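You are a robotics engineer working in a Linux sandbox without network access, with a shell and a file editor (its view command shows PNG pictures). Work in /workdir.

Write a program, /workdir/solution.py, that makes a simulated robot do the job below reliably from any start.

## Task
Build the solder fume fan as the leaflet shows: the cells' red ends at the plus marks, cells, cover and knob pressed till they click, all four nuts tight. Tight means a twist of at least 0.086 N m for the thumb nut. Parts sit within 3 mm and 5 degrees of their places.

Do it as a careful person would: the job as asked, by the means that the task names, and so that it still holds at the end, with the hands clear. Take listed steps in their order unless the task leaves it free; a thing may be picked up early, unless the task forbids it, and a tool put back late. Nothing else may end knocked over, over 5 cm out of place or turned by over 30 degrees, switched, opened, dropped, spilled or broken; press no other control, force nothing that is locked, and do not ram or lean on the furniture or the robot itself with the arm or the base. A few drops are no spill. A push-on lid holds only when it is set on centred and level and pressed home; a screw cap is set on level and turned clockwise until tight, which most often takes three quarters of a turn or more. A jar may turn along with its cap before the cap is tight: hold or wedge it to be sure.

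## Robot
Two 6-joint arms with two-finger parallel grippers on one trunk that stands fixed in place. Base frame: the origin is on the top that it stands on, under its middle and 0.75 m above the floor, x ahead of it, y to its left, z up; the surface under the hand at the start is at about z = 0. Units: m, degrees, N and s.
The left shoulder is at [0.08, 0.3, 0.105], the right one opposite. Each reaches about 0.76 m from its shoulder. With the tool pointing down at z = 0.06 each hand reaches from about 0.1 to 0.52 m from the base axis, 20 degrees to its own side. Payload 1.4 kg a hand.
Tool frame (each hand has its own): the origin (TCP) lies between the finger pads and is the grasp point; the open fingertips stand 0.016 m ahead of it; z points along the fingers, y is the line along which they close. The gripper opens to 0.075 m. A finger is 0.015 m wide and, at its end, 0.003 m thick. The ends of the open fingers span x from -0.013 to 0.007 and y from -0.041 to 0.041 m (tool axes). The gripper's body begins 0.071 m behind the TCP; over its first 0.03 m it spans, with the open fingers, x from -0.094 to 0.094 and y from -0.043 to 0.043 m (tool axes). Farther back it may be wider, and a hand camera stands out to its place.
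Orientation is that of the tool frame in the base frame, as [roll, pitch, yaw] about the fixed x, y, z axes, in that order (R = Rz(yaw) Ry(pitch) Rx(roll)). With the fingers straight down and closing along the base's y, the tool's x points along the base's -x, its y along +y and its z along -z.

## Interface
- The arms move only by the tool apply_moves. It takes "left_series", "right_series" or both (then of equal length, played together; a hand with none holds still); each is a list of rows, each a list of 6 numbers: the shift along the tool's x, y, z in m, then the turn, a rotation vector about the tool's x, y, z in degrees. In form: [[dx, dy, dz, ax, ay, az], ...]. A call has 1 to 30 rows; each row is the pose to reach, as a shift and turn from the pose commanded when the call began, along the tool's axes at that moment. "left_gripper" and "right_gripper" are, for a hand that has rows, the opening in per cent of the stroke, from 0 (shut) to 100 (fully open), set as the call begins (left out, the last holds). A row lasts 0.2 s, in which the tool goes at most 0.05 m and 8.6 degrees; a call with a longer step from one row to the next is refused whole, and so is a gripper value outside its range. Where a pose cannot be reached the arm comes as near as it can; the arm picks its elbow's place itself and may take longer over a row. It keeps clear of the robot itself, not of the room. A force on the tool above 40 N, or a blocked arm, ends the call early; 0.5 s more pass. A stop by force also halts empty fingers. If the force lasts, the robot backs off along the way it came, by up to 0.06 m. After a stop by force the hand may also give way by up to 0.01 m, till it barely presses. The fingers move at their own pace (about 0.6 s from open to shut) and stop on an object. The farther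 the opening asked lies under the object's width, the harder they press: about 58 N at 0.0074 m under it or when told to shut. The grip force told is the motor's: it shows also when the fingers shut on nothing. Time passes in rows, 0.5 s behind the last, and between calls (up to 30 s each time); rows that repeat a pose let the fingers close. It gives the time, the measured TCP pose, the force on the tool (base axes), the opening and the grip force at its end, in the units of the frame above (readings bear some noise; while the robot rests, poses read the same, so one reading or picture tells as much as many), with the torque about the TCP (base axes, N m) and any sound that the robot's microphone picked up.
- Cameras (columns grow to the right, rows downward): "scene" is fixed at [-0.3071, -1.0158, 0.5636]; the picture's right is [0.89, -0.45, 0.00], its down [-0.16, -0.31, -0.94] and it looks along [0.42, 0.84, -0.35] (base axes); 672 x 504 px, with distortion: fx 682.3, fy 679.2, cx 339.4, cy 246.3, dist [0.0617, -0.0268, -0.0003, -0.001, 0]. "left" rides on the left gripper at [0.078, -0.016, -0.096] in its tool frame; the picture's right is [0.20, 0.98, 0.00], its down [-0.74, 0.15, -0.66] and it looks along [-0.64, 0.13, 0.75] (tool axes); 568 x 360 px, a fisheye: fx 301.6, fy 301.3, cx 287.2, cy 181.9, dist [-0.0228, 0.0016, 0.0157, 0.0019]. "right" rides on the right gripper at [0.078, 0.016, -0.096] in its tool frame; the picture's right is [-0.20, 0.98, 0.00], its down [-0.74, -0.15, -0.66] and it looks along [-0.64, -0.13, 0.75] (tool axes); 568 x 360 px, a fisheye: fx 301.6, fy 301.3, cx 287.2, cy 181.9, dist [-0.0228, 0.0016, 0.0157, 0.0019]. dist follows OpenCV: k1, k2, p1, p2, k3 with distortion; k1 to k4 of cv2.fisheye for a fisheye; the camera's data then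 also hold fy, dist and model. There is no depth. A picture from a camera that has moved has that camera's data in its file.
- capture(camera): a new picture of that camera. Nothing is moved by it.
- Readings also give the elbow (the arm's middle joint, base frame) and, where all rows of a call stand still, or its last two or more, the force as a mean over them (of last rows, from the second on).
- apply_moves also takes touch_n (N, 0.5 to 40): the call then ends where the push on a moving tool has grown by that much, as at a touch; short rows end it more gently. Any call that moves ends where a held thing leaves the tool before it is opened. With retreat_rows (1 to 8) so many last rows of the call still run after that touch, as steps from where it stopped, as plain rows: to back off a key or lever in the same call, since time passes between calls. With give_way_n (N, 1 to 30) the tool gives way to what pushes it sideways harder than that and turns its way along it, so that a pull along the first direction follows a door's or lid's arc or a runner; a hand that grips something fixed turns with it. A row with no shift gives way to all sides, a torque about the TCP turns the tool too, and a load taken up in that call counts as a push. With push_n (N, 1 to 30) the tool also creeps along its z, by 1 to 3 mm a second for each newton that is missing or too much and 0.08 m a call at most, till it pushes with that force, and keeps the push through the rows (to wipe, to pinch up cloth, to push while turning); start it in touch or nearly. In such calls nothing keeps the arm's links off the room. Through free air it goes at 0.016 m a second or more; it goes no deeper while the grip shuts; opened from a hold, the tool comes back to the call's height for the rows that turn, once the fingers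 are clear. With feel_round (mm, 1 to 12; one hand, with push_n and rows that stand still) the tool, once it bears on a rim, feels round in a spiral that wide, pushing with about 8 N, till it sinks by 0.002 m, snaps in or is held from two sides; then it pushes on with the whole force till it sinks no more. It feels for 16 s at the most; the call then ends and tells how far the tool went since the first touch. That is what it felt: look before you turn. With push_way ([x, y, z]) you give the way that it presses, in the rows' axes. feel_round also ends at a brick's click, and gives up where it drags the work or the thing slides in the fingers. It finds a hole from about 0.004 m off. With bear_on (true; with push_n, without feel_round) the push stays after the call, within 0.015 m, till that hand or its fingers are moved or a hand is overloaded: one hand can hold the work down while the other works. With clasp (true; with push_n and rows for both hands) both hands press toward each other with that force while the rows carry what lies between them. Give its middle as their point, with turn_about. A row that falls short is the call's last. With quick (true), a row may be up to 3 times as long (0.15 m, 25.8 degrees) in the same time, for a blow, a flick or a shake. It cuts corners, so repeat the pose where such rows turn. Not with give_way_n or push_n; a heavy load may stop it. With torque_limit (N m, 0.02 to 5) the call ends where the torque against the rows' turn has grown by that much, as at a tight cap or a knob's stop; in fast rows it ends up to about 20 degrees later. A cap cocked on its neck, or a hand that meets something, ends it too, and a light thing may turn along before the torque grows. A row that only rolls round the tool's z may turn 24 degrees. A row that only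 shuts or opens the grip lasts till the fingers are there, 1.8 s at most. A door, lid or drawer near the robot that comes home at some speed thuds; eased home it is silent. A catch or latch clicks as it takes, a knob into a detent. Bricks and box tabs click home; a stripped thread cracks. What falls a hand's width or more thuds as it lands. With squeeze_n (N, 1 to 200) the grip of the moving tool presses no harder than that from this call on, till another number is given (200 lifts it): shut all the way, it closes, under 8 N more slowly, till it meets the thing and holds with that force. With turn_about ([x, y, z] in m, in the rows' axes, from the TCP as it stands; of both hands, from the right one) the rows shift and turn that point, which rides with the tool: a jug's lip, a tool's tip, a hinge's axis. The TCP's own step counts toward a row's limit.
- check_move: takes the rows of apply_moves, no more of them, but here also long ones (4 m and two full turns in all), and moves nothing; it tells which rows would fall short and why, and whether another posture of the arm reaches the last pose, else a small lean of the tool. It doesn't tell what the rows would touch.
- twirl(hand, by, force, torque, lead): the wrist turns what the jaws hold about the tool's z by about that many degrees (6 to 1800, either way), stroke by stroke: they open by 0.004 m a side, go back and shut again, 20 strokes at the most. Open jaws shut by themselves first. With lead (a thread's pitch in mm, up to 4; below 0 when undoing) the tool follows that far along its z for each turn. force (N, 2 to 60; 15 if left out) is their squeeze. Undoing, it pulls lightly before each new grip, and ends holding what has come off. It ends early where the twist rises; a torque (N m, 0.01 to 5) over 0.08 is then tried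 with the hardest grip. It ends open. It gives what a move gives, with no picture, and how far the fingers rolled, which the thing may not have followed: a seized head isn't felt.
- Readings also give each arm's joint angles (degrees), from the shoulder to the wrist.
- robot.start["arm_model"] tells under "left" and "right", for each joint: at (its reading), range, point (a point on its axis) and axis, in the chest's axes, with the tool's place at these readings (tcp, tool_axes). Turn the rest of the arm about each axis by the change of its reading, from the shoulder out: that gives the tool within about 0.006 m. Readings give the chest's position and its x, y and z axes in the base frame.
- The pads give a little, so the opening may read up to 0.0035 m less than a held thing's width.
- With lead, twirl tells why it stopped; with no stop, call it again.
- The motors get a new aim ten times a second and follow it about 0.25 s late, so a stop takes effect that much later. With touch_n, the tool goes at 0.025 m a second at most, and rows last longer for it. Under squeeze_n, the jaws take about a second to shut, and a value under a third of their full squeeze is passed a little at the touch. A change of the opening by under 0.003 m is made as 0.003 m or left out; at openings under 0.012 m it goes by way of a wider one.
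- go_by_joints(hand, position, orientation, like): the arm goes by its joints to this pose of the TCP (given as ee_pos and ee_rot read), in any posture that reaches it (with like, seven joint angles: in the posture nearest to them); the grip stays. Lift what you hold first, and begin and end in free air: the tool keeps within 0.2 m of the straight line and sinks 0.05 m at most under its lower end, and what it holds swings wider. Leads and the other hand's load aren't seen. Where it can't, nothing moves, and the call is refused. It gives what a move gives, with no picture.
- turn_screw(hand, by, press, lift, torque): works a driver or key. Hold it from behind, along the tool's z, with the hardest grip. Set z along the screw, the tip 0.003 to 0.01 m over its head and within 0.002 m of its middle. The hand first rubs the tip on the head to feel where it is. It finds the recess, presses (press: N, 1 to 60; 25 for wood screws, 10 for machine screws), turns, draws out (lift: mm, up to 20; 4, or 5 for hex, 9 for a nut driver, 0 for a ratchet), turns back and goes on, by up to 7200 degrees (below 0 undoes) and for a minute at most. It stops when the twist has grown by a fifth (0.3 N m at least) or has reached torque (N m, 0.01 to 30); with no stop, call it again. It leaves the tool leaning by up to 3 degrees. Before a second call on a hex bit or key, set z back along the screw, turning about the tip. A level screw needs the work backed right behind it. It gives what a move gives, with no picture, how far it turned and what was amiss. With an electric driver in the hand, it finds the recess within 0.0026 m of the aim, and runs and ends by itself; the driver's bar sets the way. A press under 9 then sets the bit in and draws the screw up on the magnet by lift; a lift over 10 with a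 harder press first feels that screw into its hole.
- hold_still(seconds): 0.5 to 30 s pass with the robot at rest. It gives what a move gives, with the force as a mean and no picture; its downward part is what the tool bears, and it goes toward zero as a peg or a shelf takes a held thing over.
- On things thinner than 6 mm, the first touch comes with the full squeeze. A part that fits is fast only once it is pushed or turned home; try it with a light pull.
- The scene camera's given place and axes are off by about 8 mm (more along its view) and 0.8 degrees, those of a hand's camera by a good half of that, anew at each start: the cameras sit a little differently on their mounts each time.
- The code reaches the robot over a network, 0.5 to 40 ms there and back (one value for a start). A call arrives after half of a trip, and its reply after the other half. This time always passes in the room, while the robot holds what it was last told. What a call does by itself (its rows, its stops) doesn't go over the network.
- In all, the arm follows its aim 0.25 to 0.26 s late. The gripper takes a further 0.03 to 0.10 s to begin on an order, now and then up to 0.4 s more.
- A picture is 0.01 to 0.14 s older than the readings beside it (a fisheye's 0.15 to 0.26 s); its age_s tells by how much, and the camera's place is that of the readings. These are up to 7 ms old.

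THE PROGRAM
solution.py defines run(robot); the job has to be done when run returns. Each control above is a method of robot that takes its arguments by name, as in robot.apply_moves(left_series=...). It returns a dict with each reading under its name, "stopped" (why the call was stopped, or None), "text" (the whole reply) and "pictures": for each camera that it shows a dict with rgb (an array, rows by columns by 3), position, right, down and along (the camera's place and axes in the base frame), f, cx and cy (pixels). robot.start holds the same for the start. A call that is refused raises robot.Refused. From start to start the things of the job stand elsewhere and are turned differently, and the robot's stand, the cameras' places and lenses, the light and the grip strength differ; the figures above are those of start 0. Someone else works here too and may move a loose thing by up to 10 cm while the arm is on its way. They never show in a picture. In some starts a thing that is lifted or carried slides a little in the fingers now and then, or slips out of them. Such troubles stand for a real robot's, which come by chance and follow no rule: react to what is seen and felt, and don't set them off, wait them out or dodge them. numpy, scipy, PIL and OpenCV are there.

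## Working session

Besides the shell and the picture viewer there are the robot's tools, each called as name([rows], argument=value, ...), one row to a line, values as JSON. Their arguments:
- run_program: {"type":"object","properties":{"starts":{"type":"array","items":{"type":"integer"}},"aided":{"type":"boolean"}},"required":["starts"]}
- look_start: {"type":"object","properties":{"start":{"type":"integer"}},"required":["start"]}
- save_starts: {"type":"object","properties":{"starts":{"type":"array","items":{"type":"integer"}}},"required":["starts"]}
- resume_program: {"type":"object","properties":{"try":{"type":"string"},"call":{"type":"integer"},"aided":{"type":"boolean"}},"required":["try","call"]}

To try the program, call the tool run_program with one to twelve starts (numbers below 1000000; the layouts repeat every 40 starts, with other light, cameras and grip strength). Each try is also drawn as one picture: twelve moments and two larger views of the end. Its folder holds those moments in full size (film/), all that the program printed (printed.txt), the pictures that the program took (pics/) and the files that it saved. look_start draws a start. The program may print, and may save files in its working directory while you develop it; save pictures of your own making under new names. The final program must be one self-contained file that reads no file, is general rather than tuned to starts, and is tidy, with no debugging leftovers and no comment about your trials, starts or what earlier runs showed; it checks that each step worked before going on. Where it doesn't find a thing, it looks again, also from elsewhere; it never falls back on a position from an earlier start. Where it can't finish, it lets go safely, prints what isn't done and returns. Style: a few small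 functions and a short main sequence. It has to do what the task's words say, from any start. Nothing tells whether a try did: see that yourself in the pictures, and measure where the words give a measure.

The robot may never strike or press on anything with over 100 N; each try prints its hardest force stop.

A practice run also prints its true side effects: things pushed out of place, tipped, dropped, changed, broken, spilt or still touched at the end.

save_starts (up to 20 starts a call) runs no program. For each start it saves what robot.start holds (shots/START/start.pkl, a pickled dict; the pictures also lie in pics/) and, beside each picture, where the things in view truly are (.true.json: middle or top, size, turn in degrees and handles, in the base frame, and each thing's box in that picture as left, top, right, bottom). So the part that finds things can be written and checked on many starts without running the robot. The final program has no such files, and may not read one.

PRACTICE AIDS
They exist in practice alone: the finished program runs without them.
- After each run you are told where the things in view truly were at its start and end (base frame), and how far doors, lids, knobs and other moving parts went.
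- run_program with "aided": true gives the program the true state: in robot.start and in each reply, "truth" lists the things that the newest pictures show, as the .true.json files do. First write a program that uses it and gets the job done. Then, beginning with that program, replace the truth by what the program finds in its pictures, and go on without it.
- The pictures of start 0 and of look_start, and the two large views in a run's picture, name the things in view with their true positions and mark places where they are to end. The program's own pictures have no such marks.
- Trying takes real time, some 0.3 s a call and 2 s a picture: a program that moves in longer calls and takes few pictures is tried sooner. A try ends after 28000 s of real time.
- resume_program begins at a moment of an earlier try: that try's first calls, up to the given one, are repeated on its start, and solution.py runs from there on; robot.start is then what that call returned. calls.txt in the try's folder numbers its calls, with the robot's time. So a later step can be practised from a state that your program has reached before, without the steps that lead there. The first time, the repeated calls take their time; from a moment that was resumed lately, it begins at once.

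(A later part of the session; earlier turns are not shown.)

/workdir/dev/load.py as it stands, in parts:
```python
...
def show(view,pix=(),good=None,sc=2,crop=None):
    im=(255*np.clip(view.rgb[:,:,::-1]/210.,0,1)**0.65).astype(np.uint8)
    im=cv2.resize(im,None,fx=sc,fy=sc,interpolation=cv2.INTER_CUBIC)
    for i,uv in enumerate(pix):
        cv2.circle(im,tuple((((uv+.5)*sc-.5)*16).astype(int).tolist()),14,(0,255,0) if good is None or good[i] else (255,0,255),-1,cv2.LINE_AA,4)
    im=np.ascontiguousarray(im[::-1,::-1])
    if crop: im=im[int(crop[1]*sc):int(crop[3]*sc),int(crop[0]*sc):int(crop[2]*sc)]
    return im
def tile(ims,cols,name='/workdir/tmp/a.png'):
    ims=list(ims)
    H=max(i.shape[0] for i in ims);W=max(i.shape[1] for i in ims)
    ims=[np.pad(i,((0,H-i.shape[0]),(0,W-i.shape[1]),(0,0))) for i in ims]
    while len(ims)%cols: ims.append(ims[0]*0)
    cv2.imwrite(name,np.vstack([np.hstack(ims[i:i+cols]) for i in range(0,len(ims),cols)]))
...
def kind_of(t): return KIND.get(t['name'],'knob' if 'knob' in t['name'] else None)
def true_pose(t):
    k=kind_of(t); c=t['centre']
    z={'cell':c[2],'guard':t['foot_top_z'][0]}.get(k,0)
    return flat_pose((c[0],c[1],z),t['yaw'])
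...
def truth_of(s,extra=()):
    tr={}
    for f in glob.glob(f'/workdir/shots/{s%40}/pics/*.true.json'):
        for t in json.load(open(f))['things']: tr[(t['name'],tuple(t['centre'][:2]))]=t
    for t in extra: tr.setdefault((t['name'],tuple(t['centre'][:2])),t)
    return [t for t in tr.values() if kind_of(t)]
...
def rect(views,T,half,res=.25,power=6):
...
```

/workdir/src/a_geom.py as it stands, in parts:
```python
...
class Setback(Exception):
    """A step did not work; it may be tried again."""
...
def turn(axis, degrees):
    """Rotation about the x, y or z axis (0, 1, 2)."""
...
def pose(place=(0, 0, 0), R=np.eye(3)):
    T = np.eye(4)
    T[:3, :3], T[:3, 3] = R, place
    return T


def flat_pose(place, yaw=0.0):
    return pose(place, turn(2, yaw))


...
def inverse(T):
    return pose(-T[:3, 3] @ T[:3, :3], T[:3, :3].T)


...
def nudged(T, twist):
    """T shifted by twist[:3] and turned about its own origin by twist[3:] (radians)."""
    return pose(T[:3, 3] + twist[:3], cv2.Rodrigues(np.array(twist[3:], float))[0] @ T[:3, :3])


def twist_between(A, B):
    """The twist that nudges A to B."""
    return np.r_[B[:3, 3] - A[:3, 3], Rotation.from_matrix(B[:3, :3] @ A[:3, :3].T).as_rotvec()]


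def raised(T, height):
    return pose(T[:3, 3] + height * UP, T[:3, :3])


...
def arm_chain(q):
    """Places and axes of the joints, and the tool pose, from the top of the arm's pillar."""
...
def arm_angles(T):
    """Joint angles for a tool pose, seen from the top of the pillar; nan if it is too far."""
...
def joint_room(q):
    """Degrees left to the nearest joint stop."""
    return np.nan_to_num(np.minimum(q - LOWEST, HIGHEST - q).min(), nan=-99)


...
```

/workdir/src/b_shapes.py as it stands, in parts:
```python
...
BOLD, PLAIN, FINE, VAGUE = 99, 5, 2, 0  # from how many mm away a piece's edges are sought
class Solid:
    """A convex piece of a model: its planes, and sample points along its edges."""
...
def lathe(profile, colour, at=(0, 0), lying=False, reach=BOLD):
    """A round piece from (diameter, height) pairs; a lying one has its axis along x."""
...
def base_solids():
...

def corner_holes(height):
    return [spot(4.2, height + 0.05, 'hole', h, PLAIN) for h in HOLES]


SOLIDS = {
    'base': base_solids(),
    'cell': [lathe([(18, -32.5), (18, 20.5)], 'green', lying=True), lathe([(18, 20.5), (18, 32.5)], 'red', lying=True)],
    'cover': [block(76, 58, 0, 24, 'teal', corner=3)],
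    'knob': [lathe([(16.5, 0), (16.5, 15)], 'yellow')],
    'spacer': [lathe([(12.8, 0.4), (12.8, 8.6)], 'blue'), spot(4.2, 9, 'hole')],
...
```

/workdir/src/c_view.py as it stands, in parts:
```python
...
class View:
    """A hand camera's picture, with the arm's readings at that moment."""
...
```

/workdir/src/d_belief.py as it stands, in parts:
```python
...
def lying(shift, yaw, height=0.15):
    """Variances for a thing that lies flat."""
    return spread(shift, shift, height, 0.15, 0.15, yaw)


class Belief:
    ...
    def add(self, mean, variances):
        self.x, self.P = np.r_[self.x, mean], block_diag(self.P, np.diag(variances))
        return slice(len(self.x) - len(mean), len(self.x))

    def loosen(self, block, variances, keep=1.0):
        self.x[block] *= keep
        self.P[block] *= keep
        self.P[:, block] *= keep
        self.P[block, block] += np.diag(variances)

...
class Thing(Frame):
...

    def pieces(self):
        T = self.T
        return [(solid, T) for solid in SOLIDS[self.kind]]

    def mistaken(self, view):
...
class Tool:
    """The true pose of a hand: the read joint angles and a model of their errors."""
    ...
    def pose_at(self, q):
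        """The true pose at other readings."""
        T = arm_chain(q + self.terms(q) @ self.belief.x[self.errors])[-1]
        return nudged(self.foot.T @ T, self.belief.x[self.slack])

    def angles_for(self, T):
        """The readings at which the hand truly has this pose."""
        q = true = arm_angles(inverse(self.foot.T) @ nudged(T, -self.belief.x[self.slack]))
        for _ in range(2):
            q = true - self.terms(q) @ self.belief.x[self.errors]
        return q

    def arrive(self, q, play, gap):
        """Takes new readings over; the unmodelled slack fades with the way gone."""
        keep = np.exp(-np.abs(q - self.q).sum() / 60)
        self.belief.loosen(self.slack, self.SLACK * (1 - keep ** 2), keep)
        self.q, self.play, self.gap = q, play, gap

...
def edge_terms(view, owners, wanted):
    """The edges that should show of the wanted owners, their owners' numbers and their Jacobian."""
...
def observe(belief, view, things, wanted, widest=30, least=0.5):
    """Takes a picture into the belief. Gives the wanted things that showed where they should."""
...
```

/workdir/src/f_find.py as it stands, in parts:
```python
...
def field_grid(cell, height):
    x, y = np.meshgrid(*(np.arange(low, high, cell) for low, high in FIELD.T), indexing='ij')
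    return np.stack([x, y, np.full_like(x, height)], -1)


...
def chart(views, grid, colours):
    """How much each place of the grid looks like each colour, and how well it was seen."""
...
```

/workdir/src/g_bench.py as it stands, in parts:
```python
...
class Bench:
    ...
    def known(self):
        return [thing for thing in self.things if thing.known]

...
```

View /workdir/tmp/a.png

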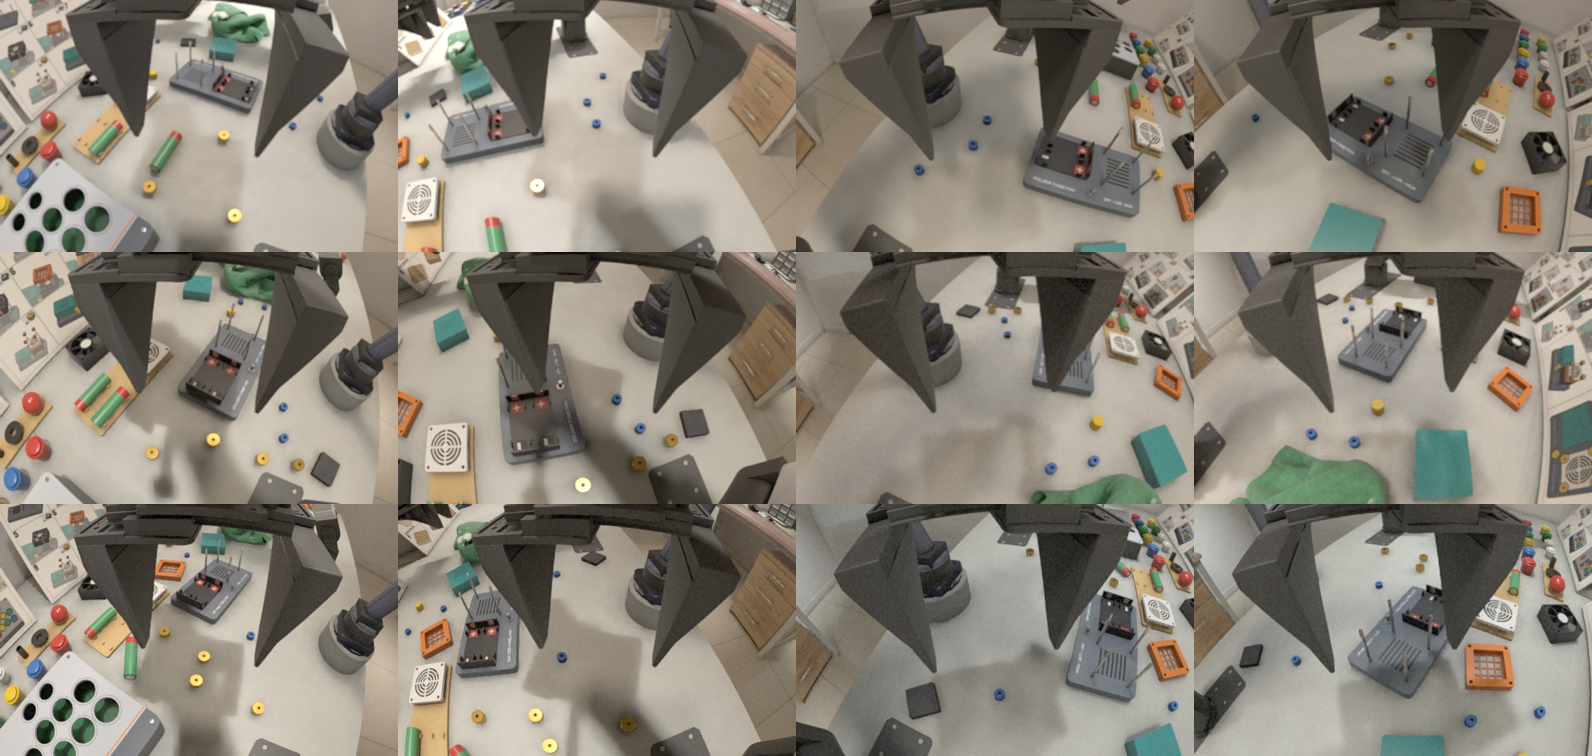

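```bash
cd /workdir && cat > dev/t_trunk.py <<'EOF'
from load import *
def tube(d,a,b,colour,reach=BOLD):
    an=np.arange(12)*np.pi/6
    return Solid([(x+d/2*np.cos(t),y+d/2*np.sin(t),z) for x,y,z in (a,b) for t in an],colour,reach)
SOLIDS['trunk']=[lathe([(100,0),(100,45)],'steel'),lathe([(80,45),(70,75),(50,105)],'black',reach=VAGUE),tube(36,(5,0,100),(-75,0,320),'black',VAGUE)]
ims=[]
for p in sorted(glob.glob('/workdir/runs/0*/stock.pkl')):
    b,views=pickle.load(open(p,'rb'))
    s=int(p.split('start')[1].split('/')[0]);tr=truth_of(s)
    t=Thing(b.belief,'trunk');b.things.append(t)
    t.put(None,pose(),lying(12,0))
    sc=[]
    for _ in range(2):
      t.put(None,flat_pose(t.T[:3,3]*(1,1,0)),lying(12,0))
      for v in sorted(views,key=lambda v:np.linalg.norm(v.T[:3,3])):
        g=b.observe(v,[t],least=.3);sc.append('%.1f/%d'%v.scores.get(t,(0,0)) if v.scores[t][1]>5 else '')
    P=np.array([x.T[:2,3] for x in b.known() if x is not t and x.kind in('base','fan','frame','cover','filter')]);Q=np.array([[true_pose(y)[:2,3] for y in tr if kind_of(y)==x.kind][0] for x in b.known() if x.kind in('base','fan','frame','cover','filter')])
    p_=(P-P.mean(0))@[1,1j];q=(Q-Q.mean(0))@[1,1j];r=np.vdot(q,p_);r/=abs(r);o=P.mean(0)@[1,1j]-r*(Q.mean(0)@[1,1j])
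    print(s,t.T[:3,3]*1e3,'origin %.1f %.1f'%(o.real*1e3,o.imag*1e3),' '.join(x for x in sc if x))
    if len(ims)<8:
      for k in (5,12):
        v=views[k];v.tool.arrive(*v.readings);SOLIDS['trunk'][1].reach=SOLIDS['trunk'][2].reach=BOLD;e,_,_=edge_terms(v,[v.tool,t],[t]);ims.append(show(v,e.pixels,sc=1.4,crop=(330,0,568,230) if k==5 else (0,0,238,230)));SOLIDS['trunk'][1].reach=SOLIDS['trunk'][2].reach=0
tile(ims,4)
EOF
cd dev && python3 t_trunk.py
```

```text
0 [ 0.92 -3.63 -0.03] origin 2.3 -3.8 0.9/28 0.7/42 0.9/67 0.8/59 0.9/62 1.0/62 1.0/10 0.7/23 0.8/22 0.9/28 0.7/42 0.9/67 0.8/59 0.9/62 1.0/62 1.0/10 0.7/23 0.8/22
1 [ 0.62 -3.73 -0.04] origin 2.5 -3.2 0.9/62 0.6/61 0.9/100 0.9/97 0.8/13 0.9/62 0.6/61 0.9/100 0.9/97 0.8/13
10 [-14.42   0.8   -0.02] origin -13.4 1.2 0.9/60 0.9/66 1.0/102 1.0/92 0.9/15 0.9/60 0.9/66 1.0/102 1.0/92 0.9/15
2 [-11.72  -5.71  -0.02] origin -10.5 -5.7 0.9/61 0.9/71 1.0/97 0.9/85 0.9/62 0.9/71 1.0/97 0.9/85
5 [-0.75  2.46 -0.03] origin 1.0 1.9 0.9/65 0.7/62 0.9/91 0.9/94 0.9/65 0.7/62 0.9/91 0.9/94
6 [-5.08 -2.97 -0.01] origin -3.5 -2.5 0.9/58 0.9/65 0.9/99 1.0/96 0.9/58 0.9/65 0.9/99 1.0/96
7 [ 9.61 -6.71 -0.  ] origin 21.2 2.0 0.3/74 0.4/72
8 [0.3  8.13 0.  ] origin 11.6 -1.2 0.4/74 0.4/73
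9 [-8.53 -0.62 -0.02] origin -7.2 -0.3 0.8/67 1.0/64 0.9/98 1.0/91 0.9/5 0.8/67 1.0/64 0.9/98 1.0/91
```

View /workdir/tmp/a.png

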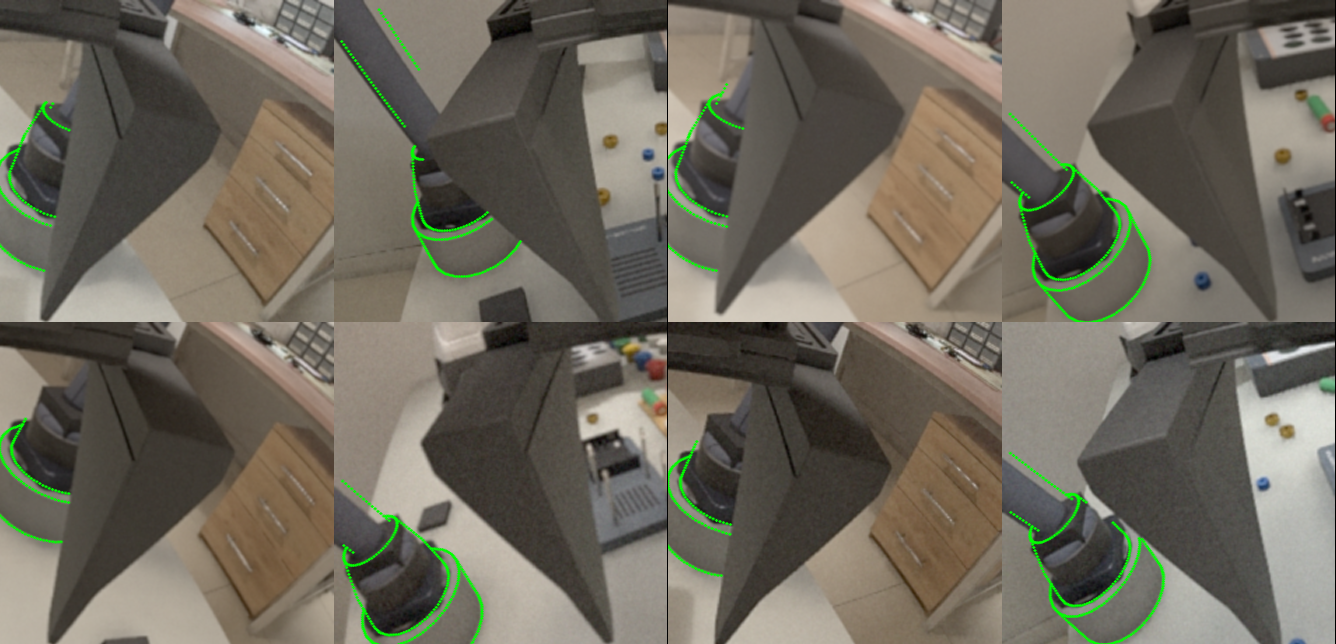

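```bash
cd /workdir && cat > dev/t_bare.py <<'EOF'
from load import *
ims=[];ims2=[]
for p in sorted(glob.glob('/workdir/runs/0*/stock.pkl'))[:8]:
    b,views=pickle.load(open(p,'rb'))
    grid=field_grid(3*MM,0)
    m=chart(views,grid,['table'])[0]['table']
    rgb=rect(views,flat_pose((.23,0,0),-90),440,res=3,power=4)[29:-30]
    ims.append(rgb);ims2.append(cv2.cvtColor((np.clip(m,0,1)*255).astype(np.uint8)[::-1,::-1],cv2.COLOR_GRAY2BGR))
tile(ims[:4]+ims2[:4]+ims[4:]+ims2[4:],4)
EOF
cd dev && python3 t_bare.py
```

```text
(no output)
```

View /workdir/tmp/a.png

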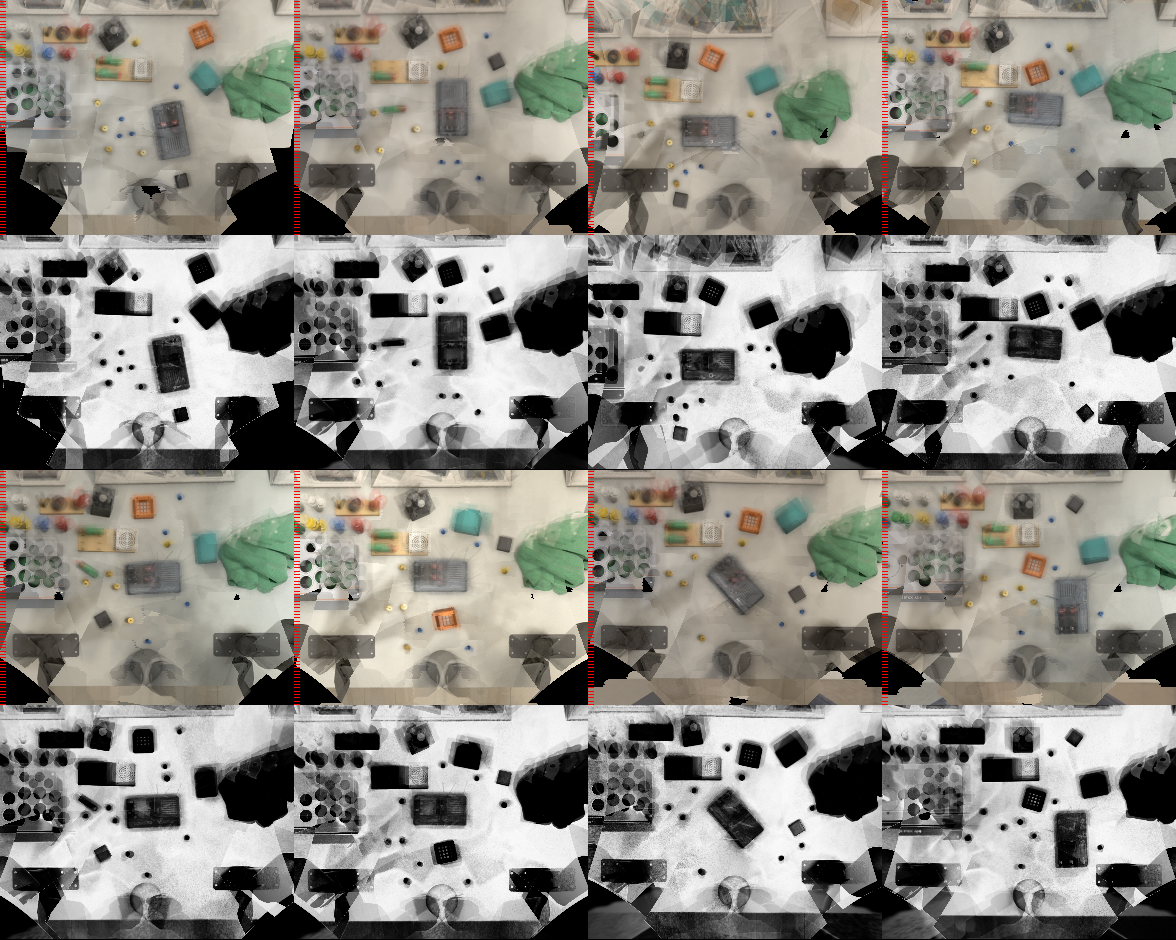

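```bash
cd /workdir && cp -r src tmp/src_v0 && python3 - <<'EOF'
import re
def sub(path, old, new):
    s=open(path).read(); assert s.count(old)==1,(path,old,s.count(old)); open(path,'w').write(s.replace(old,new))
sub('src/b_shapes.py', """def corner_holes(height):""", """def trunk_solids():
    \"\"\"The robot's own foot and pole, and the pillars of its arms.\"\"\"
    ring = [(18 * np.cos(a), 18 * np.sin(a), 0) for a in np.arange(12) * np.pi / 6]
    return [lathe([(100, 0), (100, 45)], 'steel'), lathe([(80, 45), (70, 75), (50, 105)], 'black', reach=VAGUE),
            Solid(np.r_[np.add(ring, (5, 0, 100)), np.add(ring, (-75, 0, 320))], 'black', VAGUE),
            *(lathe([(100, 0), (100, 170)], 'black', (60, y), reach=VAGUE) for y in (-300, 300))]


def corner_holes(height):""")
sub('src/b_shapes.py', "    'base': base_solids(),\n", "    'base': base_solids(),\n    'trunk': trunk_solids(),\n")
sub('src/d_belief.py', """    def loosen(self, block""", """    def saved(self):
        return self.x.copy(), self.P.copy()

    def loosen(self, block""")
sub('src/d_belief.py', """    def pieces(self):
        T = self.T
        return [(solid, T) for solid in SOLIDS[self.kind]]
""", """    def loosen(self, variances):
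        self.belief.loosen(self.block, variances)

    def pieces(self):
        T = self.T
        return [(solid, T) for solid in SOLIDS[self.kind]]
""")
EOF
cat > src/e_arm.py <<'EOF'
# ---------------------------------------------------------------- moving an arm

TRAVEL_HEIGHT = 0.135
ROW_SHIFT, ROW_TURN = 0.035, 7.5


def read_pose(reply, side):
    return pose(reply[side + '_ee_pos'], Rotation.from_euler('xyz', reply[side + '_ee_rot'], degrees=True).as_matrix())


def eased_steps(length):
    """Shares of a way that is so many full rows long, with a soft start and end."""
    n = int(np.ceil(length + 2 * min(1, length + 0.01)))
    speed = np.minimum(np.minimum(np.arange(n) + 1, n - np.arange(n)), 3)
    shares = np.cumsum(speed) / speed.sum()
    return shares if speed.max() / speed.sum() * length <= 1.05 else eased_steps(length + 0.5)


def rows_apart(A, B, shift=ROW_SHIFT):
    twist = twist_between(A, B)
    return max(np.linalg.norm(twist[:3]) / shift, np.degrees(np.linalg.norm(twist[3:])) / ROW_TURN)


class Arm:
    """Moves a hand to true poses."""

    def __init__(self, robot, side, belief):
        self.robot, self.side, self.sign = robot, side, 1 if side == 'left' else -1
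        self.pillar = pose((0.06, 0.3 * self.sign, 0.105))
        mount = Rotation.from_euler('xyz', (-41.04, 0, 90 - 11.7 * self.sign), degrees=True).as_matrix()
        self.tool = Tool(belief, self.pillar[:3, 3], pose((0.0782, -0.0163 * self.sign, -0.0958), mount))
        self.sounds, self.parked = '', False
        self.take_readings(robot.start)
        self.aim = self.tool.q

    def take_readings(self, reply):
        q = arm_angles(inverse(self.pillar) @ read_pose(reply, self.side))
        self.tool.arrive(q, np.clip(self.tool.play + (q[0] - self.tool.q[0]) / 0.12, -1, 1), reply[self.side + '_finger_gap'])
        self.squeeze = reply[self.side + '_grasp_force']
        self.sounds += str(reply.get('heard') or '')

    def send(self, aims, gap=None, **options):
        """Plays one set of joint aims a row. Tells whether a torque limit ended it."""
        self.parked = False
        if gap is not None:
            options[self.side + '_gripper'] = float(np.clip(gap / 0.075 * 100, 0, 100))
        for first in range(0, len(aims), 30):
            start, rows, rolled = inverse(arm_chain(self.aim)[-1]), [], np.zeros(3)
            for aim in aims[first:first + 30]:
                twist = twist_between(np.eye(4), start @ arm_chain(aim)[-1])
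                if twist[3:] @ rolled < -2:
                    twist[3:] *= 1 - 2 * np.pi / np.linalg.norm(twist[3:])
                rolled = twist[3:]
                rows.append([*map(float, twist[:3]), *map(float, np.degrees(rolled))])
            try:
                reply = self.robot.apply_moves(**{self.side + '_series': rows}, **options)
            except self.robot.Refused as refusal:
                raise Setback(f'a move was refused ({refusal})') from None
            self.take_readings(reply)
            ended = reply['stopped'] or next((key for key in reply if 'reach' in key), None)
            self.aim = self.tool.q if ended else aim
            if ended and 'torque_limit' in options and 'torque' in ended:
                return True
            if ended:
                raise Setback(f'the {self.side} hand was stopped ({ended})')
        return False

    def eased(self, T):
        """T, or the nearest pose that the arm reaches by leaning the hand outward and sinking."""
        out = np.degrees(np.arctan2(*(T - self.pillar)[1::-1, 3]))
        for k in range(40):
            E = pose(T[:3, 3] - max(k - 12, 0) * 3 * MM * UP, turn(2, out) @ turn(1, -2 * min(k, 12)) @ turn(2, -out) @ T[:3, :3])
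            if joint_room(self.tool.angles_for(E)) > 1.5:
                return E
        raise Setback('a pose is out of reach')

    def glide(self, *poses, shift=ROW_SHIFT, rest=2, **options):
        """Goes along straight lines through some poses."""
        path, start = [], self.tool.pose_at(self.aim)
        for T in poses:
            twist = twist_between(start, T)
            path += [self.tool.angles_for(nudged(start, twist * share)) for share in eased_steps(rows_apart(start, T, shift))]
            start = T
        if np.isnan(path).any():
            raise Setback('a pose is out of reach')
        self.send(list(np.clip(path + path[-1:] * rest, LOWEST + 0.3, HIGHEST - 0.3)), **options)

    def swing(self, stations, **options):
        """Goes through joint space, by way of some sets of readings."""
        fine = joint_path([self.aim] + list(stations))
        poses = [arm_chain(q)[-1] for q in fine]
        way = np.cumsum([0] + [rows_apart(A, B) + 1e-6 for A, B in zip(poses, poses[1:])])
        path = list(np.array([np.interp(eased_steps(way[-1]) * way[-1], way, column) for column in fine.T]).T)
        self.send(path + path[-1:] * 2, **options)

    def aloft(self, T):
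        return self.eased(raised(T, max(TRAVEL_HEIGHT - T[2, 3], 0)))

    def grip(self, gap, rows=4):
        self.send([self.aim] * rows, gap)

    def view(self):
        return View(self.robot.capture(camera=self.side)['pictures'][self.side], self.tool)


def joint_path(corners):
    return np.concatenate([corners[:1]] + [np.linspace(a, b, 12)[1:] for a, b in zip(corners, corners[1:])])


EOF
git -C /workdir status 2>/dev/null | head -1; python3 - <<'EOF'
import pickle,glob
seen=set()
for f in glob.glob('/workdir/runs/*/calls.pkl'):
    for l in pickle.load(open(f,'rb')):
        o=l[3]
        for k in o:
            if not k.startswith(('left_','right_','chest')) and k not in ('t','text','truth'):
                v=str(o[k])[:230]
                import re
                key=(k,re.sub(r'[\d.-]+','N',v)[:80])
                if key not in seen: seen.add(key);print(f[14:25],l[0],l[1],repr(k),v)
EOF
```

```text
015_start0/ 194 apply_moves 'stopped' None
015_start0/ 194 apply_moves "right joints allow a turn about the tool's z of" [130.0, -120.0]
015_start0/ 195 apply_moves "left joints allow a turn about the tool's z of" [140.0, -110.0]
015_start0/ 196 capture 'taken' 
023_start0/ 436 apply_moves 'stopped' stopped in row 18 (right hand): the torque grew by the amount asked; the commanded pose is now the measured one
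023_start0/ 436 apply_moves 'stopped in row 18 (right hand)' the torque grew by the amount asked; the commanded pose is now the measured one
023_start0/ 442 apply_moves 'stopped in row 3 (right hand)' the torque grew by the amount asked; the commanded pose is now the measured one
011_start0/ 50 apply_moves 'stopped' stopped in row 5 (left hand): the force on the tool changed by as much as was asked; the commanded pose now lies on the row's line, as far along as the tool got
011_start0/ 50 apply_moves 'stopped in row 5 (left hand)' the force on the tool changed by as much as was asked; the commanded pose now lies on the row's line, as far along as the tool got
011_start0/ 53 apply_moves 'heard' snap
012_start0/ 142 apply_moves 'the left tool went since the first touch' [0.0001, -0.0002, 0.0]
012_start0/ 147 apply_moves 'heard' pop
012_start0/ 173 apply_moves 'stopped' stopped in row 10 (right hand): it sank and bears again, or is held from two sides; the commanded pose is now the measured one
012_start0/ 173 apply_moves 'the right tool went since the first touch' [-0.0007, -0.0011, -0.0558]
012_start0/ 173 apply_moves 'stopped in row 10 (right hand)' it sank and bears again, or is held from two sides; the commanded pose is now the measured one
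020_start0/ 374 twirl 'stopped' the grip shut on nothing
020_start0/ 374 twirl 'fingers rolled' 110.0
020_start0/ 374 twirl 'strokes' 3
020_start0/ 376 twirl 'stopped' the jaws are shut, and hold nothing
```

```bash
cd /workdir && grep -rhoi ".\{0,200\}reach.\{0,250\}" runs/*/printed.txt runs/*/notes.txt | head -5; ls runs/00*/ | head -40; python3 - <<'EOF'
import pickle,glob
n=0
for f in glob.glob('/workdir/runs/*/calls.pkl')+glob.glob('/workdir/runs/*/log.pkl'):
    s=open(f,'rb').read()
    i=s.find(b'reach')
    if i>=0: print(f,s[i-200:i+300])
EOF
```

```text
right hand out of reach, approached as far as the arm can: row 1 (row 1: joint 4 at its end (1 is at the shoulder); short by 0.007 m and 0.0 degrees)
, 'left_joint angles', 'left_elbow', 'right_ee_pos', 'right_ee_rot', 'right_ft_force', 'right_torque', 'right_finger_gap', 'right_grasp_force', 'right_joint angles', 'right_elbow', 'right hand out of reach, approached as far as the arm can', "right joints allow a turn about the tool's z of", 'chest position', 'chest axes', 'truth', 'pictures'])
runs/002_start1/:
pics

runs/004_start4/:
calls.txt
film
film.png
pics
printed.txt
solution.py

runs/005_start4/:
calls.txt
film
film.png
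log.pkl
pics
printed.txt
solution.py

runs/006_start12/:
calls.txt
film
film.png
log.pkl
pics
printed.txt
solution.py

runs/006_start14/:
calls.txt
film
film.png
log.pkl
pics
printed.txt
solution.py

runs/006_start3/:
calls.txt
```

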